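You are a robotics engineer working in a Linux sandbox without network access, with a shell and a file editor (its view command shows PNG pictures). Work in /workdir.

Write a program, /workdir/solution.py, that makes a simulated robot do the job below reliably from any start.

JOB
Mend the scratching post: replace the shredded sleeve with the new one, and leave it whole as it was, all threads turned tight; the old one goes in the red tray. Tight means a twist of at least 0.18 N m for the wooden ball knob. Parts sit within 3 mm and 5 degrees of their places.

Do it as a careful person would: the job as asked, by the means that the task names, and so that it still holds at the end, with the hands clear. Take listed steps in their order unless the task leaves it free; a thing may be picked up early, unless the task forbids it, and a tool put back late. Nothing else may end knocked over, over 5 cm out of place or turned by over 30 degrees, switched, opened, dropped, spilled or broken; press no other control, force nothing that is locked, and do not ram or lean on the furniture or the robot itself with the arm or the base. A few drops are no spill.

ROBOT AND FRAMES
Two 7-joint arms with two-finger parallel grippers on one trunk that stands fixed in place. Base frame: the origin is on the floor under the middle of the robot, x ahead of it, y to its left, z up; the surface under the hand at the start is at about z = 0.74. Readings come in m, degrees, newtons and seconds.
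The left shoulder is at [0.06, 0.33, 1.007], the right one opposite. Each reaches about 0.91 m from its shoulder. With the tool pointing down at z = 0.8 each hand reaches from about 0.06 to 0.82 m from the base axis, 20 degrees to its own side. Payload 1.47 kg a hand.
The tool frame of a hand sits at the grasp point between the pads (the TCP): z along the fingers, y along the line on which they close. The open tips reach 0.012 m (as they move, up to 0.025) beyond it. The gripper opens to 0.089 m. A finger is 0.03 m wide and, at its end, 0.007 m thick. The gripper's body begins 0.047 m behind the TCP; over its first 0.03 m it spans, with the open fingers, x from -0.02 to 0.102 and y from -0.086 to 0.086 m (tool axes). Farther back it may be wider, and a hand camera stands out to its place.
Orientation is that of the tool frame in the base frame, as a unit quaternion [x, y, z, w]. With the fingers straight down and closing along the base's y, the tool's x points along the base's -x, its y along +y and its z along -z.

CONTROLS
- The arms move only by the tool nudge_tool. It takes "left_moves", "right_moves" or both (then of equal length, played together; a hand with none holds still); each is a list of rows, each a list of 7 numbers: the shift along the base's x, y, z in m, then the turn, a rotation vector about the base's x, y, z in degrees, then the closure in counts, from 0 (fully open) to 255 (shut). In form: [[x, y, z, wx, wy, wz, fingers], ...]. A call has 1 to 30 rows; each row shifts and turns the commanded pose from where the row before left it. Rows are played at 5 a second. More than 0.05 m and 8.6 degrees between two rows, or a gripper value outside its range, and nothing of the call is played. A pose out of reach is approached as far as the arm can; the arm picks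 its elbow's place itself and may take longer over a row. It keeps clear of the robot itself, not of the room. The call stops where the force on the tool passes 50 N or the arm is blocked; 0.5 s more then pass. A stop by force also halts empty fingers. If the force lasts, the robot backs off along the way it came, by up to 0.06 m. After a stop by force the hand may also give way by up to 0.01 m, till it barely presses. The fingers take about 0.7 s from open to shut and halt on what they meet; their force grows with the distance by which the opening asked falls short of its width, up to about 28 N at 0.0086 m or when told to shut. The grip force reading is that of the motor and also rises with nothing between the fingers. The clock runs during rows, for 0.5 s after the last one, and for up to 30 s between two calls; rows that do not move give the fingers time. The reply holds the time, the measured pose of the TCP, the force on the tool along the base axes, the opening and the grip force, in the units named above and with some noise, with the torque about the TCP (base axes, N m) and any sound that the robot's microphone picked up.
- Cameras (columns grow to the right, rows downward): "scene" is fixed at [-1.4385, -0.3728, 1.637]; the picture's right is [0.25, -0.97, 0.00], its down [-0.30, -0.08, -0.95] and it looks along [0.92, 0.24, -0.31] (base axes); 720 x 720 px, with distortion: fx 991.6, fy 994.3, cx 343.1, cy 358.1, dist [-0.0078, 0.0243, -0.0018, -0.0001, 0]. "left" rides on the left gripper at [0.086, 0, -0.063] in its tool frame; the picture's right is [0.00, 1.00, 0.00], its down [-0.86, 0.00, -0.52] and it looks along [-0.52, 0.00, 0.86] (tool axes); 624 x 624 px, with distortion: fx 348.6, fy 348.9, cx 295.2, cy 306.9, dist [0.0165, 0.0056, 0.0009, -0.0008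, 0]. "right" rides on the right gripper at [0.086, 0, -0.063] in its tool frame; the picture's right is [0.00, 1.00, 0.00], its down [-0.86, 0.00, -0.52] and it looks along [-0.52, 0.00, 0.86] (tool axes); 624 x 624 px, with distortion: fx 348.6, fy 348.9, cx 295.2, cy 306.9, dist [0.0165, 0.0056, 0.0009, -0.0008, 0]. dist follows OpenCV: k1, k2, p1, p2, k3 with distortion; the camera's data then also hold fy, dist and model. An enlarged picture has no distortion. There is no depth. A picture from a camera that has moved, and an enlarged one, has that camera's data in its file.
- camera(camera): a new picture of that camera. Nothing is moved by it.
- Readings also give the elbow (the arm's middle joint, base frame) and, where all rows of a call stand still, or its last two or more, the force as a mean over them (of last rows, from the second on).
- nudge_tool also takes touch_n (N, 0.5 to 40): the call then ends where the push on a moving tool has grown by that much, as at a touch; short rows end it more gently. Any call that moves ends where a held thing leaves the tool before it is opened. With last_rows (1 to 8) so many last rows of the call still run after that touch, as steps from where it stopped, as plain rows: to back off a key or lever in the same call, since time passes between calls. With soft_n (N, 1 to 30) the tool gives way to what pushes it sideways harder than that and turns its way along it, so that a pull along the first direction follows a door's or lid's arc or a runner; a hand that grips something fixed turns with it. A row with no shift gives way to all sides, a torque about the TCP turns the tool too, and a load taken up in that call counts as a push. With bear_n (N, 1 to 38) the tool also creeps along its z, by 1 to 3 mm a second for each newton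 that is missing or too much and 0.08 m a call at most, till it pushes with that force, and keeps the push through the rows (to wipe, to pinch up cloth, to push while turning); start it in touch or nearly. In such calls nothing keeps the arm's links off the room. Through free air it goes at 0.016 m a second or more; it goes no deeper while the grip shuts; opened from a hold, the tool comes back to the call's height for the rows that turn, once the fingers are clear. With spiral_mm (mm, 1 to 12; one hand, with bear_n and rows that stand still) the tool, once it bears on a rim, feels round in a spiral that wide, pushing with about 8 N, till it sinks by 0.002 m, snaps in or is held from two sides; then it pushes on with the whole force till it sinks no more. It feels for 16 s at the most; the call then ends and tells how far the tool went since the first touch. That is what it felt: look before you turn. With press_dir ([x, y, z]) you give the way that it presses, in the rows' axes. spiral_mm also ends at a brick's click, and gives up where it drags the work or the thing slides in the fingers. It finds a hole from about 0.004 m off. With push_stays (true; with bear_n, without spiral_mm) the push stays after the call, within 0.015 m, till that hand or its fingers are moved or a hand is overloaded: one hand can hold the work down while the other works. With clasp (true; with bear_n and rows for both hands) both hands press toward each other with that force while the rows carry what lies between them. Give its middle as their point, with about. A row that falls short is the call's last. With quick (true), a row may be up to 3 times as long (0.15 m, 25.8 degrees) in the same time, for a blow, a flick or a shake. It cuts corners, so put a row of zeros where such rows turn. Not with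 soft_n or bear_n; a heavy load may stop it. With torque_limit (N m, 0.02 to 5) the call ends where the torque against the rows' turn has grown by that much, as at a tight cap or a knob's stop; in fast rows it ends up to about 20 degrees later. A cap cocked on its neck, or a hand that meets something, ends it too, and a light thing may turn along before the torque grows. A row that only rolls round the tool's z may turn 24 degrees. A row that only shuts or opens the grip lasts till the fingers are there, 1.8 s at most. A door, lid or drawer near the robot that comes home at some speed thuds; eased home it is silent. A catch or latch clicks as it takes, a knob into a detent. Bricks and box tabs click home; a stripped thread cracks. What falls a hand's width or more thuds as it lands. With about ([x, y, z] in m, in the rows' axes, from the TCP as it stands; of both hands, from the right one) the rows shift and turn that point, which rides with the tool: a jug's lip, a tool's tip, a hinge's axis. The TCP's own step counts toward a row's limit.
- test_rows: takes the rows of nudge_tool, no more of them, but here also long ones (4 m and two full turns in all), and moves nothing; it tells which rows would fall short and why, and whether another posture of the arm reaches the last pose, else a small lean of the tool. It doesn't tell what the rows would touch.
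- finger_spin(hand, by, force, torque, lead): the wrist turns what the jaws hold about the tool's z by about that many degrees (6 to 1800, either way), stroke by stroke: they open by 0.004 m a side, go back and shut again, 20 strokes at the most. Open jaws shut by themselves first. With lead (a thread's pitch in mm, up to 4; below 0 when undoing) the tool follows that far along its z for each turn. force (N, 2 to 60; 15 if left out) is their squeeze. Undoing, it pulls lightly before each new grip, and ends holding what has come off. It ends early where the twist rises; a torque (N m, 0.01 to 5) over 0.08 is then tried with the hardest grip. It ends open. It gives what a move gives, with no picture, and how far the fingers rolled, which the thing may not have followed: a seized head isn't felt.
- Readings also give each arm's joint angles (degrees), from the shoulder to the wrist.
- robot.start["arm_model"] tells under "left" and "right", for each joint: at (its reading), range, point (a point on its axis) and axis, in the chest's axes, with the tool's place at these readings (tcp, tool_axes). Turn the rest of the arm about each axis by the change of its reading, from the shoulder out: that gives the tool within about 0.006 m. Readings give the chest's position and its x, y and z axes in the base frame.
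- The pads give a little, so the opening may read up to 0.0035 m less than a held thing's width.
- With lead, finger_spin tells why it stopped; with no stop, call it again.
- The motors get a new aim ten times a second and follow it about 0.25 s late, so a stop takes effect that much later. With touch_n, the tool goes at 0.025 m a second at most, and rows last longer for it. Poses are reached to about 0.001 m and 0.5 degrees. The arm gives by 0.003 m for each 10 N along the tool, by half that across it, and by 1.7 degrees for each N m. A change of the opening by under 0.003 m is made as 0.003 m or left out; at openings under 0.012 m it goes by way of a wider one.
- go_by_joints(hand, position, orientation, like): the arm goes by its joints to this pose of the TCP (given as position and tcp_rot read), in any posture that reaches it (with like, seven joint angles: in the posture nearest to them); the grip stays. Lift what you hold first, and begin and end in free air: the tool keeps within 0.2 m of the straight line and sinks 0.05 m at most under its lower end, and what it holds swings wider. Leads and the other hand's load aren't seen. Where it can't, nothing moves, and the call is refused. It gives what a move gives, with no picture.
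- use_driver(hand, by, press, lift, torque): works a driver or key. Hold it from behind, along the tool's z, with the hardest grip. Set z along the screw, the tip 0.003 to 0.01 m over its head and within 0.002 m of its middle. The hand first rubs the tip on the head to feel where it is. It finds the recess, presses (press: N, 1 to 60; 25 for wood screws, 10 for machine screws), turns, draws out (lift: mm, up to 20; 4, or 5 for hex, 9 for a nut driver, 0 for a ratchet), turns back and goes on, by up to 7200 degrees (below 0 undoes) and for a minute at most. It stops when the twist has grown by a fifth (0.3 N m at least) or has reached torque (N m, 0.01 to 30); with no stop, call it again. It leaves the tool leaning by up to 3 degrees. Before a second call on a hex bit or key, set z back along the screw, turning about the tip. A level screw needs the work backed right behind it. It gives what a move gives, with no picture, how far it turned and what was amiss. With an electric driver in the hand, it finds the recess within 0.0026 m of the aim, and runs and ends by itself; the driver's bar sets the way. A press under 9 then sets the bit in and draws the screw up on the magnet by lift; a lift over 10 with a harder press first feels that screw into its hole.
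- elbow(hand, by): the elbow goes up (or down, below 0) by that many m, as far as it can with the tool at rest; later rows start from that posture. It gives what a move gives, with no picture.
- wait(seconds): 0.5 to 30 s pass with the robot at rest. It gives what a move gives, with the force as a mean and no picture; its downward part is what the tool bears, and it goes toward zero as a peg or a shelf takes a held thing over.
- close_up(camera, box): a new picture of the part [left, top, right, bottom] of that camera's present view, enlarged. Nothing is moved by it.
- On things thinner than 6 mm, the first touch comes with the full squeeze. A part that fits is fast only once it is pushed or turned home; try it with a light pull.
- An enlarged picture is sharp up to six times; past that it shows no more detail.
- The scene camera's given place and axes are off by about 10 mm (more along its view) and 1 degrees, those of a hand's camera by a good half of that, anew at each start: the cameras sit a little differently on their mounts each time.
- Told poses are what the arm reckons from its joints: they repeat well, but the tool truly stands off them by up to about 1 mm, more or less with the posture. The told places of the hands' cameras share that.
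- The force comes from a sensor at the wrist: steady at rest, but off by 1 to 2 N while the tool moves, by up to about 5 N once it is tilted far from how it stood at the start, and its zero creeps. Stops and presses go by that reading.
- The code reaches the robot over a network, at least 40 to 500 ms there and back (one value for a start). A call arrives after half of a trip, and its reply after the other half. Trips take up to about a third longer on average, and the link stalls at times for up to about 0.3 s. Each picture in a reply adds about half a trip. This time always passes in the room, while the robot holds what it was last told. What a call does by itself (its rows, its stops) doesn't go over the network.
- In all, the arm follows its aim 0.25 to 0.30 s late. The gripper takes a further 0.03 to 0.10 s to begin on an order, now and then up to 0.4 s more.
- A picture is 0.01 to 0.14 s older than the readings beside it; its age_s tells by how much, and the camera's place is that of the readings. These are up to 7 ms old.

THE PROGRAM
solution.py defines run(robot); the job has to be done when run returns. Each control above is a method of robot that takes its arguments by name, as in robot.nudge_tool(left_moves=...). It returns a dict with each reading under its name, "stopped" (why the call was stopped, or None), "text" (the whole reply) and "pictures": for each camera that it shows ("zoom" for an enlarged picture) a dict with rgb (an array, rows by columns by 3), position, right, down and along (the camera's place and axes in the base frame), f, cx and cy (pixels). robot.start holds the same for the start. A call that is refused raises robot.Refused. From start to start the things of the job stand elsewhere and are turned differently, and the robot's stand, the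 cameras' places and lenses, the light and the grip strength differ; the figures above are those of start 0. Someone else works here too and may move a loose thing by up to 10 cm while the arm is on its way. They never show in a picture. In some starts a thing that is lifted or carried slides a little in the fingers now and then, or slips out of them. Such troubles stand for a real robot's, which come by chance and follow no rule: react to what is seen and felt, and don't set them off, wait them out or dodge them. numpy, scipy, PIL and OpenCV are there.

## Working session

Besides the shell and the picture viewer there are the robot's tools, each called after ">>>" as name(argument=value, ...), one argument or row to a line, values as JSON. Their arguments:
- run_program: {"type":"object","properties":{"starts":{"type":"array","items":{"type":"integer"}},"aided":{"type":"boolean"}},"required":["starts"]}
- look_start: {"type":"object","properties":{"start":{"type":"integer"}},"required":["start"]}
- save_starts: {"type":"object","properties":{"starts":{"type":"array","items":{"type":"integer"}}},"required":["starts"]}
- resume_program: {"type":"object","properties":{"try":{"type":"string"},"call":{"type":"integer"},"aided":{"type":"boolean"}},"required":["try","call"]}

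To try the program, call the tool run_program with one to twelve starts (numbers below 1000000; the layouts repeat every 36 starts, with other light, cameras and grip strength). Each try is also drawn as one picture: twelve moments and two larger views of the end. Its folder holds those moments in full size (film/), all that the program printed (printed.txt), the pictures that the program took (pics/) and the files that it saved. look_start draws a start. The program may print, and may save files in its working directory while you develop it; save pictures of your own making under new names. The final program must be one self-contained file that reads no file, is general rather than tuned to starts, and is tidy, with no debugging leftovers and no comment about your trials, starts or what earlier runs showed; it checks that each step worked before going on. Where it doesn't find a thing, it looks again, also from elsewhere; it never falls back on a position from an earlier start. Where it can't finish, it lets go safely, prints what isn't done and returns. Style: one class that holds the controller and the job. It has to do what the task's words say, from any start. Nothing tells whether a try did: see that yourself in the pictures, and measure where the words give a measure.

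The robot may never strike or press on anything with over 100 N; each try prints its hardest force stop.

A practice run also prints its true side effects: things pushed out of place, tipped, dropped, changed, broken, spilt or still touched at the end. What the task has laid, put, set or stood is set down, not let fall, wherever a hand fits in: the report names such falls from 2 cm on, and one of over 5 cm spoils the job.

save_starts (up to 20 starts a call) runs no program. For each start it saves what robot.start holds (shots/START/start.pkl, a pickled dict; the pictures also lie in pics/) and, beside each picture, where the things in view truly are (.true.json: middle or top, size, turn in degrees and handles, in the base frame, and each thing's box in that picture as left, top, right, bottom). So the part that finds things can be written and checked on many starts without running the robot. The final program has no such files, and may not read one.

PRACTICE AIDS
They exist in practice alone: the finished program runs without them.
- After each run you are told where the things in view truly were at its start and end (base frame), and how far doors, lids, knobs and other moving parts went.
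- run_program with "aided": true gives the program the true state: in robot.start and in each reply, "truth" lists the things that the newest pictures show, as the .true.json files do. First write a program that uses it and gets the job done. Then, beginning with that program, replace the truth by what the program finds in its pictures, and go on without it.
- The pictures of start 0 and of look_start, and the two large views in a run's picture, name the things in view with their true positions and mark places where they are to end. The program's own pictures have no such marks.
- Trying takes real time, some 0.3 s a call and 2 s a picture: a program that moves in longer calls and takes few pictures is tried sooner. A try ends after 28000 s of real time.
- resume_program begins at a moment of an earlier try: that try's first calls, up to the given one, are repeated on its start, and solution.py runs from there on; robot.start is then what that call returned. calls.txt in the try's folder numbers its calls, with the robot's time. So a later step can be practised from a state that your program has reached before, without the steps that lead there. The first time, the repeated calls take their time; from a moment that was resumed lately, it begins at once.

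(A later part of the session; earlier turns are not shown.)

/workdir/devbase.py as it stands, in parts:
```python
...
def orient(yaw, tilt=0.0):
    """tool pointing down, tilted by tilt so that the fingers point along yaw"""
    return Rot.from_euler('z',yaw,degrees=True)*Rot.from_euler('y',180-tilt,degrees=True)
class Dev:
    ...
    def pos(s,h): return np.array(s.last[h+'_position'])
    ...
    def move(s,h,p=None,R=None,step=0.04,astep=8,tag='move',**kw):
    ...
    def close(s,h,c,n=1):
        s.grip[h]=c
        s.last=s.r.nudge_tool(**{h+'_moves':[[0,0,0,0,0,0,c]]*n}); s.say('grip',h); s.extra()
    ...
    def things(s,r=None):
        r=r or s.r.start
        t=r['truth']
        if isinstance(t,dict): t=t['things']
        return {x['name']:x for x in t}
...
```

>>> run_program(
  starts=[1,2,3,4,5,6,7,8,9,10,11,12],
  aided=true,
)

```text
start 1: the program ran to its end; ended at 35 s after 18 calls; force stops 0; side effects: none; picture: runs/007_start1/film.png
truly, at the start (base frame, m): scratching post base middle [0.588, 0.066, 0.861], turned 7.0 degrees; new sleeve middle [0.455, -0.133, 0.791], turned -16.0 degrees; blue sleeve middle [0.588, 0.066, 0.917], turned 7.0 degrees; wooden ball knob middle [0.588, 0.066, 0.997], turned 7.0 degrees; shredded sleeve middle [0.588, 0.066, 0.815], turned 7.0 degrees; post scrap top [0.357, 0.149, 0.744], turned -13.0 degrees
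truly, at the end (base frame, m): scratching post base middle [0.588, 0.066, 0.861], turned 7.0 degrees; new sleeve middle [0.455, -0.133, 0.791], turned -17.0 degrees; blue sleeve middle [0.588, 0.066, 0.917], turned 7.0 degrees; wooden ball knob middle [0.588, 0.066, 0.997], turned 7.0 degrees; shredded sleeve middle [0.588, 0.066, 0.815], turned 7.0 degrees; post scrap top [0.357, 0.149, 0.744], turned -13.0 degrees; red tray middle [0.357, 0.149, 0.752], turned -13.0 degrees; purple lolly mould middle [0.784, 0.093, 0.779], turned 2.0 degrees; yellow lolly mould middle [0.743, 0.153, 0.779], turned 2.0 degrees
## start 0.0 [0.3784, -0.1019, 1.184] 0.0888 0.0 0.0 None [] []
## left 2.5 [0.3784, -0.1019, 1.184] 0.0888 0.0 -0.1 None [] []
## roll 5.8 [0.3782, -0.1017, 1.184] 0.0888 0.0 -0.1 None [] []
## roll 8.7 [0.4207, -0.2001, 1.1197] 0.0888 0.0 -0.1 None [] []
## over 11.8 [0.4595, -0.1819, 1.0506] 0.0888 0.2 0.0 None [] []
## down 13.1 [0.4606, -0.1825, 0.9492] 0.0888 0.0 0.1 None [] []
## down 14.2 [0.4607, -0.1823, 0.9008] 0.0888 0.2 0.0 None [] []
## down 15.2 [0.4556, -0.1333, 0.8791] 0.0888 0.2 -0.2 None [] []
## at 16.5 [0.4552, -0.1331, 0.8207] 0.0888 0.1 0.1 None [] []
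## grip 18.4 [0.4551, -0.1331, 0.8209] 0.0552 21.6 0.0 None [] []
## up 19.4 [0.4543, -0.1329, 0.8396] 0.0552 21.8 -1.2 None [('new sleeve', ([0.454, -0.133, 0.81], 0))] []
## up 21.0 [0.4556, -0.1336, 0.9006] 0.0552 22.1 -1.2 None [('new sleeve', ([0.456, -0.134, 0.871], 0))] []
## up 22.7 [0.4547, -0.1332, 0.9996] 0.0552 21.4 -1.2 None [('new sleeve', ([0.455, -0.133, 0.97], 0))] []
## up 24.4 [0.4551, -0.1328, 1.0801] 0.0552 22.0 -1.5 None [('new sleeve', ([0.455, -0.133, 1.05], 0))] []
## carry 26.8 [0.5554, -0.2329, 1.08] 0.0552 21.9 -0.9 None [('new sleeve', ([0.556, -0.233, 1.05], 1))] []
## carry 29.2 [0.455, -0.1327, 1.0803] 0.0556 21.7 -1.1 None [('new sleeve', ([0.455, -0.133, 1.044], 1))] []
## lower 31.7 [0.4557, -0.1331, 0.8398] 0.0556 21.5 -1.2 None [('new sleeve', ([0.456, -0.134, 0.803], 1))] []
## touch 33.5 [0.4553, -0.133, 0.8275] 0.0556 21.8 0.2 stopped in row 5 (right hand): the force on the tool changed by as much as was asked; the commanded pose now lies on the row's line, as far along as the tool got [('new sleeve', ([0.455, -0.134, 0.791], 1))] []
## open 34.8 [0.4553, -0.1329, 0.8275] 0.0884 0.0 -0.1 None [('new sleeve', ([0.455, -0.133, 0.791], 0))] []

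start 2: the program ran to its end; ended at 34 s after 18 calls; force stops 0; side effects: none; picture: runs/007_start2/film.png
truly, at the start (base frame, m): scratching post base middle [0.591, 0.078, 0.861], turned -25.0 degrees; new sleeve middle [0.374, -0.095, 0.791], turned -115.0 degrees; blue sleeve middle [0.591, 0.078, 0.917], turned -25.0 degrees; wooden ball knob middle [0.591, 0.078, 0.997], turned -25.0 degrees; shredded sleeve middle [0.591, 0.078, 0.815], turned -25.0 degrees; post scrap top [0.357, 0.059, 0.744], turned 173.0 degrees
truly, at the end (base frame, m): scratching post base middle [0.591, 0.078, 0.861], turned -25.0 degrees; new sleeve middle [0.374, -0.096, 0.791], turned -111.0 degrees; blue sleeve middle [0.591, 0.078, 0.917], turned -25.0 degrees; wooden ball knob middle [0.591, 0.078, 0.997], turned -25.0 degrees; shredded sleeve middle [0.591, 0.078, 0.815], turned -25.0 degrees; post scrap top [0.357, 0.059, 0.744], turned 173.0 degrees; red tray middle [0.357, 0.059, 0.752], turned 173.0 degrees
## start 0.0 [0.3601, -0.1537, 1.1861] 0.0888 0.1 0.0 None [] []
## left 1.9 [0.3601, -0.1539, 1.1861] 0.0888 0.0 0.2 None [] []
## roll 5.2 [0.3603, -0.154, 1.1861] 0.0888 0.1 0.1 None [] []
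## roll 8.1 [0.4195, -0.1996, 1.1202] 0.0888 0.0 0.6 None [] []
## over 11.0 [0.3887, -0.1429, 1.05] 0.0888 0.0 0.7 None [] []
## down 12.3 [0.3874, -0.1432, 0.9487] 0.0888 0.0 0.4 None [] []
## down 13.4 [0.3893, -0.1425, 0.9006] 0.0888 0.0 0.4 None [] []
## down 14.6 [0.3736, -0.0949, 0.8807] 0.0888 0.0 0.4 None [] []
## at 16.1 [0.3742, -0.095, 0.82] 0.0888 0.1 0.2 None [] []
## grip 17.9 [0.3741, -0.0951, 0.8195] 0.0555 27.4 0.5 None [] []
## up 19.0 [0.3743, -0.0952, 0.8399] 0.0555 27.6 -0.3 None [('new sleeve', ([0.374, -0.095, 0.812], 1))] []
## up 20.5 [0.3733, -0.0947, 0.8998] 0.0555 28.0 -0.6 None [('new sleeve', ([0.373, -0.095, 0.871], 1))] []
## up 22.4 [0.3748, -0.0945, 1.0005] 0.0555 27.7 -0.7 None [('new sleeve', ([0.375, -0.095, 0.972], 0))] []
## up 24.1 [0.3733, -0.0949, 1.0805] 0.0555 27.9 -0.5 None [('new sleeve', ([0.373, -0.095, 1.052], 0))] []
## carry 26.4 [0.4751, -0.1947, 1.0789] 0.0555 28.0 -0.7 None [('new sleeve', ([0.475, -0.195, 1.05], 0))] []
## carry 28.7 [0.3741, -0.0951, 1.0796] 0.0551 27.0 -0.9 None [('new sleeve', ([0.374, -0.096, 1.048], 0))] []
## lower 31.0 [0.3744, -0.0948, 0.8401] 0.0551 27.0 -0.9 None [('new sleeve', ([0.375, -0.096, 0.809], 0))] []
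## touch 33.0 [0.3737, -0.0947, 0.8226] 0.0551 26.8 0.4 stopped in row 7 (right hand): the force on the tool changed by as much as was asked; the commanded pose now lies on the row's line, as far along as the tool got [('new sleeve', ([0.374, -0.096, 0.791], 0))] []
## open 34.1 [0.3737, -0.0947, 0.8226] 0.0884 0.1 0.4 None [] []

start 3: the program ran to its end; ended at 33 s after 18 calls; force stops 0; side effects: none; picture: runs/007_start3/film.png
truly, at the start (base frame, m): scratching post base middle [0.626, -0.073, 0.861], turned -31.0 degrees; new sleeve middle [0.364, 0.044, 0.791], turned 5.0 degrees; blue sleeve middle [0.626, -0.073, 0.917], turned -31.0 degrees; wooden ball knob middle [0.626, -0.073, 0.997], turned -31.0 degrees; shredded sleeve middle [0.626, -0.073, 0.815], turned -31.0 degrees; post scrap top [0.489, 0.136, 0.744], turned -50.0 degrees
truly, at the end (base frame, m): scratching post base middle [0.626, -0.073, 0.861], turned -31.0 degrees; new sleeve middle [0.364, 0.044, 0.791], turned 5.0 degrees; blue sleeve middle [0.626, -0.073, 0.917], turned -31.0 degrees; wooden ball knob middle [0.626, -0.073, 0.997], turned -31.0 degrees; shredded sleeve middle [0.626, -0.073, 0.815], turned -31.0 degrees; post scrap top [0.489, 0.136, 0.744], turned -50.0 degrees; red tray middle [0.489, 0.136, 0.752], turned -50.0 degrees
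## start 0.0 [0.3511, -0.1733, 1.1926] 0.0888 0.1 0.1 None [] []
## left 2.0 [0.3511, -0.1736, 1.1925] 0.0888 0.1 0.1 None [] []
## roll 5.3 [0.3511, -0.1733, 1.1923] 0.0888 0.1 0.2 None [] []
## roll 7.9 [0.42, -0.2007, 1.1206] 0.0888 0.1 0.4 None [] []
## over 10.6 [0.3901, 0.0011, 1.05] 0.0888 0.1 0.6 None [] []
## down 11.8 [0.3901, 0.0016, 0.9497] 0.0888 0.2 0.5 None [] []
## down 12.9 [0.3894, 0.0011, 0.8993] 0.0888 0.1 0.5 None [] []
## down 13.9 [0.3637, 0.0435, 0.8802] 0.0888 0.0 0.4 None [] []
## at 15.3 [0.3644, 0.0443, 0.8198] 0.0888 0.0 0.6 None [] []
## grip 17.1 [0.364, 0.0441, 0.82] 0.0555 27.6 0.5 None [] []
## up 18.1 [0.3639, 0.0437, 0.8406] 0.0555 27.5 -0.5 None [('new sleeve', ([0.364, 0.044, 0.811], 0))] []
## up 19.4 [0.364, 0.044, 0.8998] 0.0555 28.1 -0.9 None [('new sleeve', ([0.364, 0.044, 0.871], 0))] []
## up 21.2 [0.3644, 0.044, 1.0] 0.0555 27.7 -0.4 None [('new sleeve', ([0.365, 0.044, 0.971], 0))] []
## up 22.9 [0.3637, 0.0442, 1.0797] 0.0555 27.5 -0.9 None [('new sleeve', ([0.364, 0.044, 1.051], 0))] []
## carry 25.1 [0.4641, -0.0559, 1.0805] 0.0555 27.5 -0.3 None [('new sleeve', ([0.464, -0.056, 1.051], 0))] []
## carry 27.4 [0.3644, 0.0442, 1.0795] 0.0555 28.1 -0.5 None [('new sleeve', ([0.364, 0.044, 1.05], 0))] []
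## lower 29.6 [0.3623, 0.0448, 0.8393] 0.0555 27.4 -0.4 None [('new sleeve', ([0.362, 0.045, 0.81], 0))] []
## touch 31.8 [0.3646, 0.044, 0.8201] 0.0555 27.7 0.4 stopped in row 7 (right hand): the force on the tool changed by as much as was asked; the commanded pose now lies on the row's line, as far along as the tool got [('new sleeve', ([0.365, 0.044, 0.791], 0))] []
## open 33.1 [0.3646, 0.044, 0.8201] 0.0884 0.1 0.4 None [('new sleeve', ([0.364, 0.044, 0.791], 0))] []

start 4: the program ran to its end; ended at 33 s after 18 calls; force stops 0; side effects: none; picture: runs/007_start4/film.png
truly, at the start (base frame, m): scratching post base middle [0.592, -0.082, 0.861], turned -14.0 degrees; new sleeve middle [0.408, -0.136, 0.791], turned 101.0 degrees; blue sleeve middle [0.592, -0.082, 0.917], turned -14.0 degrees; wooden ball knob middle [0.592, -0.082, 0.997], turned -14.0 degrees; shredded sleeve middle [0.592, -0.082, 0.815], turned -14.0 degrees; post scrap top [0.38, 0.086, 0.744], turned -16.0 degrees; red tray middle [0.38, 0.086, 0.752], turned -16.0 degrees
truly, at the end (base frame, m): scratching post base middle [0.592, -0.082, 0.861], turned -14.0 degrees; new sleeve middle [0.408, -0.136, 0.791], turned 101.0 degrees; blue sleeve middle [0.592, -0.082, 0.917], turned -14.0 degrees; wooden ball knob middle [0.592, -0.082, 0.997], turned -14.0 degrees; shredded sleeve middle [0.592, -0.082, 0.815], turned -14.0 degrees; post scrap top [0.38, 0.086, 0.744], turned -16.0 degrees; red tray middle [0.38, 0.086, 0.752], turned -16.0 degrees; purple lolly mould middle [0.767, 0.02, 0.779], turned -8.0 degrees; yellow lolly mould middle [0.738, 0.086, 0.779], turned -8.0 degrees
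## start 0.0 [0.3521, -0.1707, 1.2361] 0.0888 0.0 0.1 None [] []
## left 2.8 [0.3522, -0.1707, 1.2361] 0.0888 0.0 0.5 None [] []
## roll 6.1 [0.3523, -0.1707, 1.236] 0.0888 0.1 0.2 None [] []
## roll 8.9 [0.4203, -0.2005, 1.1204] 0.0888 0.0 0.4 None [] []
## over 11.9 [0.4158, -0.1848, 1.0502] 0.0888 0.1 0.2 None [] []
## down 13.1 [0.4158, -0.1851, 0.9496] 0.0888 0.1 0.1 None [] []
## down 14.1 [0.4157, -0.1858, 0.8998] 0.0888 0.1 0.1 None [] []
## down 15.1 [0.4081, -0.1353, 0.8797] 0.0888 0.1 0.0 None [] []
## at 16.4 [0.4083, -0.1364, 0.8197] 0.0888 0.0 0.3 None [] []
## grip 18.1 [0.4076, -0.1362, 0.8199] 0.0556 27.8 -0.1 None [('new sleeve', ([0.408, -0.135, 0.791], 0))] []
## up 19.1 [0.4084, -0.1357, 0.8407] 0.0556 27.2 -0.9 None [('new sleeve', ([0.408, -0.135, 0.812], 1))] []
## up 20.4 [0.408, -0.1366, 0.9002] 0.0556 27.5 -0.7 None [('new sleeve', ([0.408, -0.136, 0.871], 1))] []
## up 22.0 [0.4082, -0.1363, 1.0001] 0.0556 27.8 -1.1 None [('new sleeve', ([0.408, -0.135, 0.971], 1))] []
## up 23.4 [0.4074, -0.1359, 1.0802] 0.0556 28.4 -0.8 None [('new sleeve', ([0.407, -0.135, 1.051], 1))] []
## carry 25.6 [0.5082, -0.2359, 1.0804] 0.0556 27.7 -0.9 None [('new sleeve', ([0.508, -0.235, 1.051], 1))] []
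## carry 27.8 [0.4083, -0.1351, 1.0794] 0.0556 27.6 -0.5 None [('new sleeve', ([0.408, -0.134, 1.051], 1))] []
## lower 30.0 [0.4088, -0.1363, 0.8398] 0.0556 27.6 -0.6 None [('new sleeve', ([0.409, -0.135, 0.811], 0))] []
## touch 32.1 [0.4079, -0.1364, 0.82] 0.0556 27.7 0.6 stopped in row 8 (right hand): the force on the tool changed by as much as was asked; the commanded pose now lies on the row's line, as far along as the tool got [('new sleeve', ([0.408, -0.136, 0.791], 0))] []
## open 33.1 [0.4079, -0.1363, 0.82] 0.0888 0.1 0.5 None [] []

start 5: the program ran to its end; ended at 34 s after 18 calls; force stops 0; side effects: none; picture: runs/007_start5/film.png
truly, at the start (base frame, m): scratching post base middle [0.532, 0.132, 0.861], turned -7.0 degrees; new sleeve middle [0.285, 0.049, 0.791], turned -166.0 degrees; blue sleeve middle [0.532, 0.132, 0.917], turned -7.0 degrees; wooden ball knob middle [0.532, 0.132, 0.997], turned -7.0 degrees; shredded sleeve middle [0.532, 0.132, 0.815], turned -7.0 degrees; post scrap top [0.314, 0.193, 0.744], turned 3.0 degrees
truly, at the end (base frame, m): scratching post base middle [0.532, 0.132, 0.861], turned -7.0 degrees; new sleeve middle [0.286, 0.05, 0.791], turned -165.0 degrees; blue sleeve middle [0.532, 0.132, 0.917], turned -7.0 degrees; wooden ball knob middle [0.532, 0.132, 0.997], turned -7.0 degrees; shredded sleeve middle [0.532, 0.132, 0.815], turned -7.0 degrees; post scrap top [0.314, 0.193, 0.744], turned 3.0 degrees; red tray middle [0.314, 0.193, 0.752], turned 3.0 degrees
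## start 0.0 [0.3122, -0.0728, 1.2378] 0.0888 0.0 0.2 None [] []
## left 1.3 [0.3121, -0.0729, 1.2378] 0.0888 0.0 0.0 None [] []
## roll 4.6 [0.3125, -0.073, 1.2374] 0.0888 0.0 0.2 None [] []
## roll 7.5 [0.4199, -0.1999, 1.1198] 0.0888 0.1 0.1 None [] []
## over 10.1 [0.3163, 0.0113, 1.0501] 0.0888 0.0 1.6 None [] []
## down 11.4 [0.3158, 0.0108, 0.949] 0.0888 0.1 1.7 None [] []
## down 12.5 [0.3171, 0.0099, 0.9] 0.0888 0.0 1.6 None [] []
## down 13.6 [0.2849, 0.049, 0.88] 0.0888 0.0 1.5 None [] []
## at 15.1 [0.2849, 0.0495, 0.8204] 0.0888 0.0 1.5 None [] []
## grip 17.0 [0.2851, 0.0494, 0.8205] 0.0552 28.2 1.4 None [] []
## up 17.9 [0.2851, 0.0486, 0.8395] 0.0552 27.4 0.6 None [('new sleeve', ([0.285, 0.049, 0.81], 1))] []
## up 19.4 [0.2848, 0.0488, 0.8998] 0.0552 28.0 0.8 None [('new sleeve', ([0.285, 0.049, 0.87], 0))] []
## up 21.3 [0.2845, 0.049, 1.0] 0.0552 28.4 0.5 None [('new sleeve', ([0.284, 0.049, 0.971], 1))] []
## up 23.0 [0.2862, 0.0487, 1.0807] 0.0552 27.6 0.4 None [('new sleeve', ([0.286, 0.048, 1.051], 0))] []
## carry 25.3 [0.3844, -0.051, 1.0794] 0.0557 27.1 0.3 None [('new sleeve', ([0.385, -0.051, 1.047], 1))] []
## carry 27.6 [0.2845, 0.049, 1.0803] 0.0557 27.4 0.5 None [('new sleeve', ([0.285, 0.049, 1.048], 0))] []
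## lower 30.2 [0.2855, 0.0491, 0.8395] 0.0557 27.8 0.8 None [('new sleeve', ([0.286, 0.049, 0.804], 1))] []
## touch 32.1 [0.2853, 0.0496, 0.827] 0.0557 27.6 1.8 stopped in row 6 (right hand): the force on the tool changed by as much as was asked; the commanded pose now lies on the row's line, as far along as the tool got [('new sleeve', ([0.286, 0.049, 0.791], 1))] []
## open 33.4 [0.2853, 0.0497, 0.827] 0.0883 0.0 1.6 None [('new sleeve', ([0.286, 0.05, 0.791], 0))] []

start 6: the program ran to its end; ended at 34 s after 18 calls; force stops 0; side effects: none; picture: runs/007_start6/film.png
truly, at the start (base frame, m): scratching post base middle [0.593, 0.097, 0.861], turned 17.0 degrees; new sleeve middle [0.411, -0.105, 0.791], turned -74.0 degrees; blue sleeve middle [0.593, 0.097, 0.917], turned 17.0 degrees; wooden ball knob middle [0.593, 0.097, 0.997], turned 17.0 degrees; shredded sleeve middle [0.593, 0.097, 0.815], turned 17.0 degrees; post scrap top [0.369, 0.03, 0.744], turned 2.0 degrees
truly, at the end (base frame, m): scratching post base middle [0.593, 0.097, 0.861], turned 17.0 degrees; new sleeve middle [0.412, -0.105, 0.791], turned -74.0 degrees; blue sleeve middle [0.593, 0.097, 0.917], turned 17.0 degrees; wooden ball knob middle [0.593, 0.097, 0.997], turned 17.0 degrees; shredded sleeve middle [0.593, 0.097, 0.815], turned 17.0 degrees; post scrap top [0.369, 0.03, 0.744], turned 2.0 degrees; red tray middle [0.369, 0.03, 0.752], turned 2.0 degrees; yellow lolly mould middle [0.749, 0.163, 0.779], turned 8.0 degrees; purple lolly mould middle [0.795, 0.108, 0.779], turned 8.0 degrees
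## start 0.0 [0.367, -0.134, 1.2077] 0.0888 0.0 0.0 None [] []
## left 1.7 [0.367, -0.1341, 1.2076] 0.0888 0.0 0.1 None [] []
## roll 5.0 [0.3669, -0.1337, 1.2073] 0.0888 0.0 -0.1 None [] []
## roll 7.8 [0.4202, -0.2004, 1.1205] 0.0888 0.0 0.1 None [] []
## over 10.9 [0.421, -0.154, 1.0499] 0.0888 0.0 1.0 None [] []
## down 12.2 [0.4221, -0.1532, 0.9502] 0.0888 0.1 1.3 None [] []
## down 13.3 [0.4211, -0.1536, 0.8999] 0.0888 0.1 1.0 None [] []
## down 14.3 [0.4112, -0.1047, 0.8791] 0.0888 0.1 0.9 None [] []
## at 15.6 [0.4118, -0.1048, 0.8211] 0.0888 0.2 1.3 None [] []
## grip 17.4 [0.4111, -0.105, 0.8212] 0.0561 27.8 4.1 None [('new sleeve', ([0.412, -0.105, 0.791], 1))] []
## up 18.5 [0.411, -0.1055, 0.8389] 0.0561 27.8 0.3 None [('new sleeve', ([0.412, -0.105, 0.809], 1))] []
## up 20.0 [0.4112, -0.105, 0.901] 0.0561 27.8 -0.1 None [('new sleeve', ([0.412, -0.105, 0.871], 1))] []
## up 21.7 [0.4114, -0.1054, 0.9997] 0.0561 27.5 -0.3 None [('new sleeve', ([0.412, -0.105, 0.97], 0))] []
## up 23.3 [0.411, -0.105, 1.0803] 0.0561 27.9 -0.2 None [('new sleeve', ([0.411, -0.104, 1.051], 1))] []
## carry 25.6 [0.5108, -0.2046, 1.0808] 0.0561 27.7 -0.1 None [('new sleeve', ([0.511, -0.204, 1.051], 0))] []
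## carry 27.9 [0.4108, -0.1041, 1.0796] 0.0561 27.4 0.0 None [('new sleeve', ([0.411, -0.104, 1.05], 0))] []
## lower 30.3 [0.4105, -0.1051, 0.8399] 0.0561 27.9 -0.1 None [('new sleeve', ([0.411, -0.105, 0.81], 1))] []
## touch 32.4 [0.4111, -0.1051, 0.8213] 0.0561 27.0 1.2 stopped in row 7 (right hand): the force on the tool changed by as much as was asked; the commanded pose now lies on the row's line, as far along as the tool got [('new sleeve', ([0.412, -0.105, 0.791], 1))] []
## open 33.6 [0.4111, -0.1051, 0.8213] 0.0888 0.0 1.1 None [('new sleeve', ([0.412, -0.105, 0.791], 0))] []

start 7: the program ran to its end; ended at 34 s after 18 calls; force stops 0; side effects: none; picture: runs/007_start7/film.png
truly, at the start (base frame, m): scratching post base middle [0.62, -0.148, 0.861], turned -21.0 degrees; new sleeve middle [0.38, -0.21, 0.791], turned -147.0 degrees; blue sleeve middle [0.62, -0.148, 0.917], turned -21.0 degrees; wooden ball knob middle [0.62, -0.148, 0.997], turned -21.0 degrees; shredded sleeve middle [0.62, -0.148, 0.815], turned -21.0 degrees; post scrap top [0.405, -0.013, 0.744], turned -11.0 degrees; red tray middle [0.405, -0.013, 0.752], turned -11.0 degrees
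truly, at the end (base frame, m): scratching post base middle [0.62, -0.148, 0.861], turned -21.0 degrees; new sleeve middle [0.38, -0.211, 0.791], turned -147.0 degrees; blue sleeve middle [0.62, -0.148, 0.917], turned -21.0 degrees; wooden ball knob middle [0.62, -0.148, 0.997], turned -21.0 degrees; shredded sleeve middle [0.62, -0.148, 0.815], turned -21.0 degrees; post scrap top [0.405, -0.013, 0.744], turned -11.0 degrees; red tray middle [0.405, -0.013, 0.752], turned -11.0 degrees
## start 0.0 [0.3296, -0.2117, 1.2343] 0.0889 0.2 0.2 None [] []
## left 2.2 [0.3297, -0.212, 1.2342] 0.0889 0.1 -0.2 None [] []
## roll 5.6 [0.3299, -0.2117, 1.2343] 0.0889 0.1 -0.2 None [] []
## roll 8.4 [0.42, -0.1993, 1.1201] 0.0889 0.2 0.2 None [] []
## over 11.6 [0.3807, -0.2609, 1.0501] 0.0889 0.0 0.3 None [] []
## down 12.9 [0.3801, -0.2596, 0.9492] 0.0889 0.1 0.1 None [] []
## down 13.9 [0.3803, -0.2599, 0.9002] 0.0889 0.1 -0.3 None [] []
## down 14.9 [0.3798, -0.2099, 0.8804] 0.0889 0.0 0.1 None [] []
## at 16.4 [0.3806, -0.2101, 0.8203] 0.0889 0.0 0.0 None [] []
## grip 18.1 [0.38, -0.2103, 0.8193] 0.0557 27.9 0.1 None [] []
## up 19.2 [0.3796, -0.2101, 0.8406] 0.0557 27.9 -1.0 None [('new sleeve', ([0.379, -0.21, 0.812], 1))] []
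## up 20.4 [0.3802, -0.21, 0.8996] 0.0557 27.7 -1.0 None [('new sleeve', ([0.38, -0.21, 0.871], 1))] []
## up 22.2 [0.3807, -0.2098, 1.0002] 0.0557 27.8 -1.2 None [('new sleeve', ([0.38, -0.21, 0.972], 0))] []
## up 23.7 [0.38, -0.2103, 1.0802] 0.0557 28.0 -0.9 None [('new sleeve', ([0.38, -0.21, 1.052], 0))] []
## carry 26.1 [0.4797, -0.3103, 1.0804] 0.0557 27.4 -0.2 None [('new sleeve', ([0.48, -0.31, 1.052], 0))] []
## carry 28.3 [0.3794, -0.2102, 1.0797] 0.0557 27.7 -0.9 None [('new sleeve', ([0.379, -0.21, 1.051], 0))] []
## lower 30.6 [0.3807, -0.2111, 0.8401] 0.0557 27.7 -0.5 None [('new sleeve', ([0.381, -0.211, 0.812], 0))] []
## touch 32.7 [0.3803, -0.2102, 0.8196] 0.0557 27.1 1.0 stopped in row 7 (right hand): the force on the tool changed by as much as was asked; the commanded pose now lies on the row's line, as far along as the tool got [('new sleeve', ([0.38, -0.21, 0.791], 0))] []
## open 33.7 [0.3803, -0.2102, 0.8195] 0.0884 0.0 0.2 None [('new sleeve', ([0.38, -0.211, 0.791], 0))] []

start 8: the program ran to its end; ended at 32 s after 18 calls; force stops 0; side effects: none; picture: runs/007_start8/film.png
truly, at the start (base frame, m): scratching post base middle [0.566, 0.093, 0.861], turned 0.0 degrees; new sleeve middle [0.396, -0.088, 0.791], turned -15.0 degrees; blue sleeve middle [0.566, 0.093, 0.917], turned 0.0 degrees; wooden ball knob middle [0.566, 0.093, 0.997], turned 0.0 degrees; shredded sleeve middle [0.566, 0.093, 0.815], turned 0.0 degrees; post scrap top [0.35, 0.088, 0.744], turned 8.0 degrees
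truly, at the end (base frame, m): scratching post base middle [0.566, 0.093, 0.861], turned 0.0 degrees; new sleeve middle [0.396, -0.088, 0.791], turned -15.0 degrees; blue sleeve middle [0.566, 0.093, 0.917], turned 0.0 degrees; wooden ball knob middle [0.566, 0.093, 0.997], turned 0.0 degrees; shredded sleeve middle [0.566, 0.093, 0.815], turned 0.0 degrees; post scrap top [0.35, 0.088, 0.744], turned 8.0 degrees; red tray middle [0.35, 0.088, 0.752], turned 8.0 degrees; purple lolly mould middle [0.754, 0.112, 0.779], turned 0.0 degrees; yellow lolly mould middle [0.716, 0.173, 0.779], turned 0.0 degrees; leaflet middle [0.476, 0.436, 0.873], turned 19.0 degrees
## start 0.0 [0.365, -0.1415, 1.1509] 0.089 0.0 -0.2 None [] []
## left 2.0 [0.365, -0.1415, 1.1509] 0.089 0.0 0.0 None [] []
## roll 5.2 [0.3649, -0.1414, 1.151] 0.089 0.0 0.1 None [] []
## roll 8.0 [0.4203, -0.1998, 1.1196] 0.089 0.0 0.0 None [] []
## over 10.8 [0.4091, -0.136, 1.0504] 0.089 0.0 0.2 None [] []
## down 12.0 [0.4095, -0.1362, 0.9495] 0.089 0.0 -0.3 None [] []
## down 13.0 [0.4099, -0.136, 0.9006] 0.089 0.0 0.1 None [] []
## down 14.0 [0.3961, -0.088, 0.8795] 0.089 0.0 0.1 None [] []
## at 15.2 [0.3961, -0.0878, 0.8208] 0.089 0.0 0.0 None [] []
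## grip 17.0 [0.3958, -0.0879, 0.8209] 0.0557 28.0 0.3 None [] []
## up 17.8 [0.3962, -0.0878, 0.8399] 0.0557 27.7 -1.2 None [('new sleeve', ([0.396, -0.088, 0.81], 0))] []
## up 19.2 [0.3962, -0.0884, 0.8999] 0.0557 27.8 -1.0 None [('new sleeve', ([0.396, -0.088, 0.87], 0))] []
## up 21.0 [0.396, -0.0878, 1.0005] 0.0557 27.4 -0.8 None [('new sleeve', ([0.396, -0.087, 0.971], 0))] []
## up 22.4 [0.3958, -0.0876, 1.0798] 0.0557 27.8 -0.8 None [('new sleeve', ([0.396, -0.087, 1.05], 0))] []
## carry 24.6 [0.4968, -0.1892, 1.0797] 0.0557 27.8 -1.0 None [('new sleeve', ([0.496, -0.189, 1.05], 0))] []
## carry 26.8 [0.3955, -0.0866, 1.0798] 0.0557 28.4 -0.7 None [('new sleeve', ([0.395, -0.086, 1.05], 0))] []
## lower 29.0 [0.3959, -0.0886, 0.8394] 0.0557 27.5 -0.6 None [('new sleeve', ([0.396, -0.088, 0.81], 0))] []
## touch 31.0 [0.3962, -0.0878, 0.8209] 0.0557 27.5 0.8 stopped in row 7 (right hand): the force on the tool changed by as much as was asked; the commanded pose now lies on the row's line, as far along as the tool got [('new sleeve', ([0.396, -0.088, 0.791], 0))] []
## open 32.2 [0.3962, -0.0878, 0.8209] 0.0883 0.0 0.4 None [] []

start 9: the program ran to its end; ended at 40 s after 18 calls; force stops 0; side effects: none; picture: runs/007_start9/film.png
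truly, at the start (base frame, m): scratching post base middle [0.654, 0.14, 0.861], turned 17.0 degrees; new sleeve middle [0.387, -0.036, 0.791], turned -2.0 degrees; blue sleeve middle [0.654, 0.14, 0.917], turned 17.0 degrees; wooden ball knob middle [0.654, 0.14, 0.997], turned 17.0 degrees; shredded sleeve middle [0.654, 0.14, 0.815], turned 17.0 degrees; post scrap top [0.392, 0.161, 0.744], turned -158.0 degrees; red tray middle [0.392, 0.161, 0.752], turned -158.0 degrees
truly, at the end (base frame, m): scratching post base middle [0.654, 0.14, 0.861], turned 17.0 degrees; new sleeve middle [0.387, -0.037, 0.791], turned -2.0 degrees; blue sleeve middle [0.654, 0.14, 0.917], turned 17.0 degrees; wooden ball knob middle [0.654, 0.14, 0.997], turned 17.0 degrees; shredded sleeve middle [0.654, 0.14, 0.815], turned 17.0 degrees; post scrap top [0.392, 0.161, 0.744], turned -158.0 degrees; red tray middle [0.392, 0.161, 0.752], turned -158.0 degrees
## start 0.0 [0.3881, -0.0556, 1.2226] 0.0887 0.1 0.0 None [] []
## left 1.8 [0.3883, -0.0559, 1.2225] 0.0887 0.1 -0.1 None [] []
## roll 5.4 [0.3883, -0.0558, 1.2226] 0.0887 0.1 0.1 None [] []
## roll 8.6 [0.4201, -0.2001, 1.1202] 0.0887 0.1 0.2 None [] []
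## over 11.8 [0.406, -0.0823, 1.0503] 0.0887 0.0 0.2 None [] []
## down 13.4 [0.4051, -0.0822, 0.9491] 0.0887 0.0 -0.1 None [] []
## down 14.8 [0.4054, -0.0816, 0.9003] 0.0887 0.1 0.0 None [] []
## down 16.2 [0.3879, -0.0371, 0.8803] 0.0887 0.1 0.3 None [] []
## at 18.0 [0.3862, -0.0356, 0.8196] 0.0887 0.1 0.1 None [] []
## grip 20.2 [0.3863, -0.0359, 0.8199] 0.0556 27.9 0.2 None [] []
## up 21.6 [0.3874, -0.036, 0.8398] 0.0556 27.5 -1.0 None [('new sleeve', ([0.388, -0.036, 0.811], 0))] []
## up 23.3 [0.3869, -0.0353, 0.9006] 0.0556 27.7 -0.7 None [('new sleeve', ([0.387, -0.036, 0.872], 1))] []
## up 25.3 [0.3872, -0.0363, 0.9993] 0.0556 27.9 -1.2 None [('new sleeve', ([0.387, -0.037, 0.971], 0))] []
## up 27.3 [0.3864, -0.0356, 1.081] 0.0556 28.0 -1.0 None [('new sleeve', ([0.387, -0.036, 1.052], 0))] []
## carry 29.9 [0.4881, -0.1368, 1.0797] 0.0556 27.6 -0.7 None [('new sleeve', ([0.488, -0.137, 1.051], 0))] []
## carry 32.5 [0.3866, -0.0357, 1.0801] 0.0556 27.5 -0.7 None [('new sleeve', ([0.387, -0.036, 1.051], 0))] []
## lower 35.3 [0.3871, -0.0354, 0.839] 0.0556 28.0 -0.7 None [('new sleeve', ([0.387, -0.036, 0.81], 0))] []
## touch 37.8 [0.3869, -0.036, 0.8198] 0.0556 27.6 0.1 stopped in row 7 (right hand): the force on the tool changed by as much as was asked; the commanded pose now lies on the row's line, as far along as the tool got [('new sleeve', ([0.387, -0.037, 0.791], 0))] []
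## open 39.4 [0.3869, -0.036, 0.8198] 0.0884 0.0 0.1 None [] []

start 10: the program ran to its end; ended at 33 s after 18 calls; force stops 0; side effects: none; picture: runs/007_start10/film.png
truly, at the start (base frame, m): scratching post base middle [0.567, 0.088, 0.861], turned -14.0 degrees; new sleeve middle [0.355, 0.048, 0.791], turned -63.0 degrees; blue sleeve middle [0.567, 0.088, 0.917], turned -14.0 degrees; wooden ball knob middle [0.567, 0.088, 0.997], turned -14.0 degrees; shredded sleeve middle [0.567, 0.088, 0.815], turned -14.0 degrees; post scrap top [0.331, 0.189, 0.744], turned 1.0 degrees; red tray middle [0.331, 0.189, 0.752], turned 1.0 degrees
truly, at the end (base frame, m): scratching post base middle [0.567, 0.088, 0.861], turned -14.0 degrees; new sleeve middle [0.355, 0.048, 0.791], turned -71.0 degrees; blue sleeve middle [0.567, 0.088, 0.917], turned -14.0 degrees; wooden ball knob middle [0.567, 0.088, 0.997], turned -14.0 degrees; shredded sleeve middle [0.567, 0.088, 0.815], turned -14.0 degrees; post scrap top [0.331, 0.189, 0.744], turned 1.0 degrees; red tray middle [0.331, 0.189, 0.752], turned 1.0 degrees; yellow lolly mould middle [0.693, 0.275, 0.779], turned 6.0 degrees; purple lolly mould middle [0.737, 0.218, 0.779], turned 6.0 degrees; leaflet middle [0.444, 0.532, 0.873], turned 1.0 degrees
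## start 0.0 [0.4579, -0.0669, 1.2017] 0.0889 0.1 0.1 None [] []
## left 1.7 [0.458, -0.067, 1.2017] 0.0889 0.1 0.0 None [] []
## roll 5.0 [0.4578, -0.0669, 1.2012] 0.0889 0.0 0.1 None [] []
## roll 7.7 [0.4196, -0.1998, 1.1201] 0.0889 0.0 0.2 None [] []
## over 10.5 [0.3812, 0.0058, 1.0508] 0.0889 0.0 -0.1 None [] []
## down 11.8 [0.3822, 0.0055, 0.9497] 0.0889 0.1 0.0 None [] []
## down 12.9 [0.3817, 0.0049, 0.8998] 0.0889 0.2 0.0 None [] []
## down 14.0 [0.3544, 0.0487, 0.8802] 0.0889 0.1 -0.1 None [] []
## at 15.5 [0.3555, 0.0475, 0.8196] 0.0889 0.0 -0.2 None [] []
## grip 17.3 [0.3552, 0.0477, 0.8201] 0.0555 28.2 0.0 None [] []
## up 18.2 [0.3546, 0.0475, 0.8398] 0.0555 27.9 -1.3 None [('new sleeve', ([0.355, 0.048, 0.811], 1))] []
## up 19.7 [0.3553, 0.0482, 0.9007] 0.0555 27.1 -1.0 None [('new sleeve', ([0.355, 0.048, 0.872], 0))] []
## up 21.4 [0.3551, 0.048, 1.0001] 0.0555 27.5 -1.5 None [('new sleeve', ([0.355, 0.048, 0.971], 0))] []
## up 22.9 [0.3547, 0.0479, 1.0796] 0.0555 27.4 -1.1 None [('new sleeve', ([0.355, 0.048, 1.051], 0))] []
## carry 25.2 [0.455, -0.052, 1.0811] 0.0555 27.9 -1.0 None [('new sleeve', ([0.455, -0.052, 1.052], 0))] []
## carry 27.5 [0.3548, 0.0482, 1.0799] 0.0555 27.9 -1.2 None [('new sleeve', ([0.355, 0.048, 1.046], 1))] []
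## lower 29.9 [0.3555, 0.0531, 0.8779] 0.0 20.4 20.0 stopped in row 8 (right hand): the held thing left the tool; the commanded pose is now the measured one [('new sleeve', ([0.364, 0.057, 0.796], 14))] []
## touch 31.0 [0.3547, 0.0524, 0.8778] 0.0 20.1 3.2 stopped in row 2 (right hand): the force on the tool changed by as much as was asked; the commanded pose now lies on the row's line, as far along as the tool got [('new sleeve', ([0.363, 0.056, 0.795], 13))] []
## open 32.5 [0.3556, 0.0505, 0.8774] 0.0889 0.2 -0.3 None [('new sleeve', ([0.355, 0.048, 0.791], 0))] []

start 11: the program ran to its end; ended at 36 s after 18 calls; force stops 0; side effects: none; picture: runs/007_start11/film.png
truly, at the start (base frame, m): scratching post base middle [0.6, 0.178, 0.861], turned 1.0 degrees; new sleeve middle [0.391, 0.043, 0.791], turned 33.0 degrees; blue sleeve middle [0.6, 0.178, 0.917], turned 1.0 degrees; wooden ball knob middle [0.6, 0.178, 0.997], turned 1.0 degrees; shredded sleeve middle [0.6, 0.178, 0.815], turned 1.0 degrees; post scrap top [0.379, 0.197, 0.744], turned 14.0 degrees; red tray middle [0.379, 0.197, 0.752], turned 14.0 degrees
truly, at the end (base frame, m): scratching post base middle [0.6, 0.178, 0.861], turned 1.0 degrees; new sleeve middle [0.442, 0.022, 0.791], turned 34.0 degrees; blue sleeve middle [0.6, 0.178, 0.917], turned 1.0 degrees; wooden ball knob middle [0.6, 0.178, 0.997], turned 1.0 degrees; shredded sleeve middle [0.6, 0.178, 0.815], turned 1.0 degrees; post scrap top [0.379, 0.197, 0.744], turned 14.0 degrees; red tray middle [0.379, 0.197, 0.752], turned 14.0 degrees; purple lolly mould middle [0.752, 0.327, 0.779], turned 13.0 degrees; yellow lolly mould middle [0.701, 0.378, 0.779], turned 13.0 degrees
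## start 0.0 [0.4586, -0.0661, 1.1665] 0.0887 0.1 0.0 None [] []
## left 1.5 [0.4586, -0.0662, 1.1665] 0.0887 0.1 -0.2 None [] []
## roll 4.8 [0.4589, -0.0662, 1.1665] 0.0887 0.0 0.0 None [] []
## roll 7.6 [0.4195, -0.2, 1.1202] 0.0887 0.0 0.0 None [] []
## over 10.3 [0.4139, -0.001, 1.0498] 0.0887 0.0 1.8 None [] []
## down 11.6 [0.4152, -0.001, 0.951] 0.0887 0.0 2.6 None [] []
## down 12.7 [0.4145, -0.0011, 0.9002] 0.0887 0.0 2.4 None [('new sleeve', ([0.442, 0.022, 0.791], 0))] []
## down 14.6 [0.442, 0.0214, 0.8807] 0.0887 0.1 2.2 None [] []
## at 16.1 [0.4425, 0.0218, 0.8194] 0.0887 0.1 2.2 None [] []
## grip 18.8 [0.443, 0.022, 0.8193] 0.0557 27.8 4.2 None [('new sleeve', ([0.443, 0.022, 0.791], 0))] []
## up 19.9 [0.4412, 0.0224, 0.8394] 0.0557 27.7 0.8 None [('new sleeve', ([0.441, 0.022, 0.811], 0))] []
## up 21.4 [0.4425, 0.0222, 0.9001] 0.0557 27.4 1.2 None [('new sleeve', ([0.442, 0.022, 0.872], 1))] []
## up 23.1 [0.4418, 0.0217, 0.9999] 0.0557 27.9 1.2 None [('new sleeve', ([0.442, 0.022, 0.972], 1))] []
## up 24.9 [0.4415, 0.0218, 1.0798] 0.0557 28.0 1.3 None [('new sleeve', ([0.441, 0.022, 1.052], 0))] []
## carry 27.2 [0.5429, -0.0778, 1.0796] 0.0557 27.8 1.3 None [('new sleeve', ([0.543, -0.078, 1.051], 1))] []
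## carry 29.5 [0.4414, 0.0219, 1.0806] 0.0557 27.7 0.9 None [('new sleeve', ([0.441, 0.022, 1.052], 1))] []
## lower 32.0 [0.4428, 0.0225, 0.8401] 0.0557 28.0 1.4 None [('new sleeve', ([0.443, 0.022, 0.812], 0))] []
## touch 34.3 [0.4421, 0.0221, 0.8193] 0.0557 28.1 2.4 stopped in row 8 (right hand): the force on the tool changed by as much as was asked; the commanded pose now lies on the row's line, as far along as the tool got [('new sleeve', ([0.442, 0.022, 0.791], 0))] []
## open 35.6 [0.4421, 0.0221, 0.8193] 0.0883 0.1 1.9 None [] []

start 12: the program ran to its end; ended at 36 s after 18 calls; force stops 0; side effects: none; picture: runs/007_start12/film.png
truly, at the start (base frame, m): scratching post base middle [0.535, 0.262, 0.861], turned 4.0 degrees; new sleeve middle [0.418, 0.068, 0.791], turned 36.0 degrees; blue sleeve middle [0.535, 0.262, 0.917], turned 4.0 degrees; wooden ball knob middle [0.535, 0.262, 0.997], turned 4.0 degrees; shredded sleeve middle [0.535, 0.262, 0.815], turned 4.0 degrees; post scrap top [0.307, 0.294, 0.744], turned 29.0 degrees
truly, at the end (base frame, m): scratching post base middle [0.535, 0.262, 0.861], turned 4.0 degrees; new sleeve middle [0.419, 0.067, 0.791], turned 36.0 degrees; blue sleeve middle [0.535, 0.262, 0.917], turned 4.0 degrees; wooden ball knob middle [0.535, 0.262, 0.997], turned 4.0 degrees; shredded sleeve middle [0.535, 0.262, 0.815], turned 4.0 degrees; post scrap top [0.307, 0.294, 0.744], turned 29.0 degrees; red tray middle [0.307, 0.294, 0.752], turned 29.0 degrees; purple lolly mould middle [0.725, 0.287, 0.779], turned 5.0 degrees; yellow lolly mould middle [0.682, 0.344, 0.779], turned 5.0 degrees; red lolly mould middle [0.757, 0.352, 0.779], turned 5.0 degrees; green lolly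 mould middle [0.801, 0.295, 0.779], turned 5.0 degrees
## start 0.0 [0.318, 0.0415, 1.2109] 0.0887 0.2 0.0 None [] []
## left 1.0 [0.3181, 0.0413, 1.2109] 0.0887 0.2 -0.1 None [] []
## roll 4.5 [0.3172, 0.0414, 1.2108] 0.0887 0.1 0.0 None [] []
## roll 7.6 [0.4201, -0.1994, 1.1196] 0.0887 0.0 0.1 None [] []
## over 10.4 [0.441, 0.0235, 1.0488] 0.0887 0.0 0.4 None [] []
## down 11.9 [0.4422, 0.0236, 0.951] 0.0887 0.1 0.8 None [] []
## down 13.2 [0.4413, 0.0241, 0.9002] 0.0887 0.2 0.7 None [] []
## down 14.5 [0.4178, 0.0677, 0.8796] 0.0887 0.0 0.6 None [] []
## at 16.0 [0.4182, 0.0685, 0.82] 0.0887 0.0 0.7 None [] []
## grip 18.1 [0.418, 0.0685, 0.8202] 0.0553 27.9 0.6 None [] []
## up 19.2 [0.4172, 0.0679, 0.8391] 0.0553 27.8 -0.6 None [('new sleeve', ([0.418, 0.067, 0.81], 1))] []
## up 20.8 [0.4185, 0.0679, 0.9006] 0.0553 27.7 -0.8 None [('new sleeve', ([0.419, 0.067, 0.871], 1))] []
## up 22.7 [0.4177, 0.0677, 1.0007] 0.0553 27.9 -0.4 None [('new sleeve', ([0.418, 0.067, 0.971], 1))] []
## up 24.3 [0.4184, 0.0684, 1.0793] 0.0553 27.9 -0.4 None [('new sleeve', ([0.419, 0.068, 1.05], 1))] []
## carry 26.8 [0.5187, -0.0321, 1.0796] 0.0553 27.9 -0.6 None [('new sleeve', ([0.519, -0.033, 1.05], 0))] []
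## carry 29.3 [0.4173, 0.0675, 1.081] 0.0553 27.8 -0.4 None [('new sleeve', ([0.418, 0.067, 1.051], 1))] []
## lower 31.9 [0.4191, 0.0688, 0.8396] 0.0553 27.9 -0.4 None [('new sleeve', ([0.419, 0.068, 0.81], 1))] []
## touch 34.1 [0.4183, 0.0682, 0.8205] 0.0553 28.0 0.6 stopped in row 7 (right hand): the force on the tool changed by as much as was asked; the commanded pose now lies on the row's line, as far along as the tool got [('new sleeve', ([0.419, 0.067, 0.791], 0))] []
## open 35.6 [0.4183, 0.0682, 0.8205] 0.0884 0.1 0.7 None [] []
```

```bash
cd /workdir; ls runs; for r in $(ls -d runs/* | tail -12); do echo $r; grep -E "^## (at|open)|stopped|\(" $r/printed.txt | awk '/grip|## up|carry|lower|touch/{next}1' | cut -c1-260; done
```

```text
003_start0
004_start0
005_start0
006_start0
007_start1
007_start10
007_start11
007_start12
007_start2
007_start3
007_start4
007_start5
007_start6
007_start7
007_start8
007_start9
runs/007_start1
## at 16.5 [0.4552, -0.1331, 0.8207] 0.0888 0.1 0.1 None [] []
## open 34.8 [0.4553, -0.1329, 0.8275] 0.0884 0.0 -0.1 None [('new sleeve', ([0.455, -0.133, 0.791], 0))] []
runs/007_start10
## at 15.5 [0.3555, 0.0475, 0.8196] 0.0889 0.0 -0.2 None [] []
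## open 32.5 [0.3556, 0.0505, 0.8774] 0.0889 0.2 -0.3 None [('new sleeve', ([0.355, 0.048, 0.791], 0))] []
runs/007_start11
## down 12.7 [0.4145, -0.0011, 0.9002] 0.0887 0.0 2.4 None [('new sleeve', ([0.442, 0.022, 0.791], 0))] []
## at 16.1 [0.4425, 0.0218, 0.8194] 0.0887 0.1 2.2 None [] []
## open 35.6 [0.4421, 0.0221, 0.8193] 0.0883 0.1 1.9 None [] []
runs/007_start12
## at 16.0 [0.4182, 0.0685, 0.82] 0.0887 0.0 0.7 None [] []
## open 35.6 [0.4183, 0.0682, 0.8205] 0.0884 0.1 0.7 None [] []
runs/007_start2
## at 16.1 [0.3742, -0.095, 0.82] 0.0888 0.1 0.2 None [] []
## open 34.1 [0.3737, -0.0947, 0.8226] 0.0884 0.1 0.4 None [] []
runs/007_start3
## at 15.3 [0.3644, 0.0443, 0.8198] 0.0888 0.0 0.6 None [] []
## open 33.1 [0.3646, 0.044, 0.8201] 0.0884 0.1 0.4 None [('new sleeve', ([0.364, 0.044, 0.791], 0))] []
runs/007_start4
## at 16.4 [0.4083, -0.1364, 0.8197] 0.0888 0.0 0.3 None [] []
## open 33.1 [0.4079, -0.1363, 0.82] 0.0888 0.1 0.5 None [] []
runs/007_start5
## at 15.1 [0.2849, 0.0495, 0.8204] 0.0888 0.0 1.5 None [] []
## open 33.4 [0.2853, 0.0497, 0.827] 0.0883 0.0 1.6 None [('new sleeve', ([0.286, 0.05, 0.791], 0))] []
runs/007_start6
## at 15.6 [0.4118, -0.1048, 0.8211] 0.0888 0.2 1.3 None [] []
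## open 33.6 [0.4111, -0.1051, 0.8213] 0.0888 0.0 1.1 None [('new sleeve', ([0.412, -0.105, 0.791], 0))] []
runs/007_start7
## at 16.4 [0.3806, -0.2101, 0.8203] 0.0889 0.0 0.0 None [] []
## open 33.7 [0.3803, -0.2102, 0.8195] 0.0884 0.0 0.2 None [('new sleeve', ([0.38, -0.211, 0.791], 0))] []
runs/007_start8
## at 15.2 [0.3961, -0.0878, 0.8208] 0.089 0.0 0.0 None [] []
## open 32.2 [0.3962, -0.0878, 0.8209] 0.0883 0.0 0.4 None [] []
runs/007_start9
## at 18.0 [0.3862, -0.0356, 0.8196] 0.0887 0.1 0.1 None [] []
## open 39.4 [0.3869, -0.036, 0.8198] 0.0884 0.0 0.1 None [] []
```

```bash
cd /workdir; cat devbase.py > solution.py; cat >> solution.py <<'E'
def run(robot):
    d=Dev(robot)
    f=open('log.txt','w')
    def log(tag):
        T=d.things(d.last); t=T['new sleeve']; l=d.last
        rel=np.array(t['centre'])-l['right_position']
        print(tag,l['time'],l['right_position'],l['right_gripper_width'],'rel',np.round(rel*1000).tolist(),t['tilt'],t['centre'],l['stopped'],[x for x in l['text'].split('\n') if 'ound' in x],file=f,flush=True)
        return T
    d.say=lambda *a:None; d.extra=lambda:None
    T=log('start')
    n=np.array(T['new sleeve']['centre'])
    rad=np.degrees(np.arctan2(n[1]+0.33,n[0]-0.06)); yaw=rad+70
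    R=orient(yaw,48); u=np.array([np.cos(np.radians(yaw)),np.sin(np.radians(yaw)),0])
    d.move('left',[0.30,0.36,1.2])
    d.move('right',d.pos('right'),orient(-100,0),astep=8)
    d.move('right',[0.42,-0.2,1.12],orient(180,0))
    d.move('right',[n[0]-0.05*u[0],n[1]-0.05*u[1],1.05],R); T=log('over')
    for cyc in range(3):
        for z in (0.95,0.9):
            n=np.array(T['new sleeve']['centre'])
            d.move('right',[n[0]-0.05*u[0],n[1]-0.05*u[1],z],R); T=log('down')
        n=np.array(T['new sleeve']['centre'])
        d.move('right',[n[0],n[1],0.88],R); T=log('down')
        n=np.array(T['new sleeve']['centre'])
        d.move('right',[n[0],n[1],0.812],R,step=0.02); T=log('at')
        d.close('right',255); log('grip')
        path=[[n[0],n[1],z] for z in (0.84,0.88,0.92,0.96,1.0,1.04,1.08)]+[[n[0]+a,n[1]-a,1.08] for a in (0.04,0.08,0.12,0.08,0.04,0)]+[[n[0],n[1],z] for z in (1.04,1.0,0.96,0.92,0.88,0.85)]
        for p in path:
            d.move('right',p,R,step=0.02); log('c%d'%cyc)
            if d.last['right_gripper_width']<0.04: break
        if d.last['right_gripper_width']<0.04:
            d.last=robot.wait(seconds=2); log('LOST'); 
            d.close('right',0); T=log('LOST2')
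            if T['new sleeve']['tilt']>5 or T['new sleeve']['centre'][2]<0.7: return
            d.move('right',d.pos('right')*[1,1,0]+[0,0,1.0]); continue
        d.move('right',[n[0],n[1],0.80],R,step=0.004,touch_n=3); log('touch')
        d.close('right',0); T=log('open')
        d.move('right',[n[0],n[1],0.95],R)
E
cat > an1.py <<'E'
import glob,sys,re,ast
for r in sorted(glob.glob('runs/%s_*'%sys.argv[1]),key=lambda x:int(x.split('start')[1])):
    prev=None; out=[]; c0=None
    for l in open(r+'/log.txt'):
        m=re.match(r'(\S+) (\S+) (\[.*?\]) (\S+) rel (\[.*?\]) (\S+) (\[.*?\]) (.*)',l)
        tag=m[1]; rel=ast.literal_eval(m[5]); p=ast.literal_eval(m[3]); c=ast.literal_eval(m[7])
        if tag in('down','at','over'):
            if c0 and abs(c[0]-c0[0])+abs(c[1]-c0[1])>0.01: out.append('MOVED %s->%s hand z %.2f'%(c0[:2],c[:2],p[2]))
        c0=c
        if tag=='grip': prev=rel
        elif tag.startswith('c'):
            if max(abs(a-b) for a,b in zip(rel,prev))>=2: out.append('%s z%.2f d%s t%s'%(tag,p[2],[int(a-b) for a,b in zip(rel,prev)],m[6])); prev=rel
        elif tag=='LOST2': out.append('LOST at t%s hand %s obj %s tilt %s'%(m[2],p,c,m[6]))
    print(r[5:],'; '.join(out))
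E
```

```text
(no output)
```

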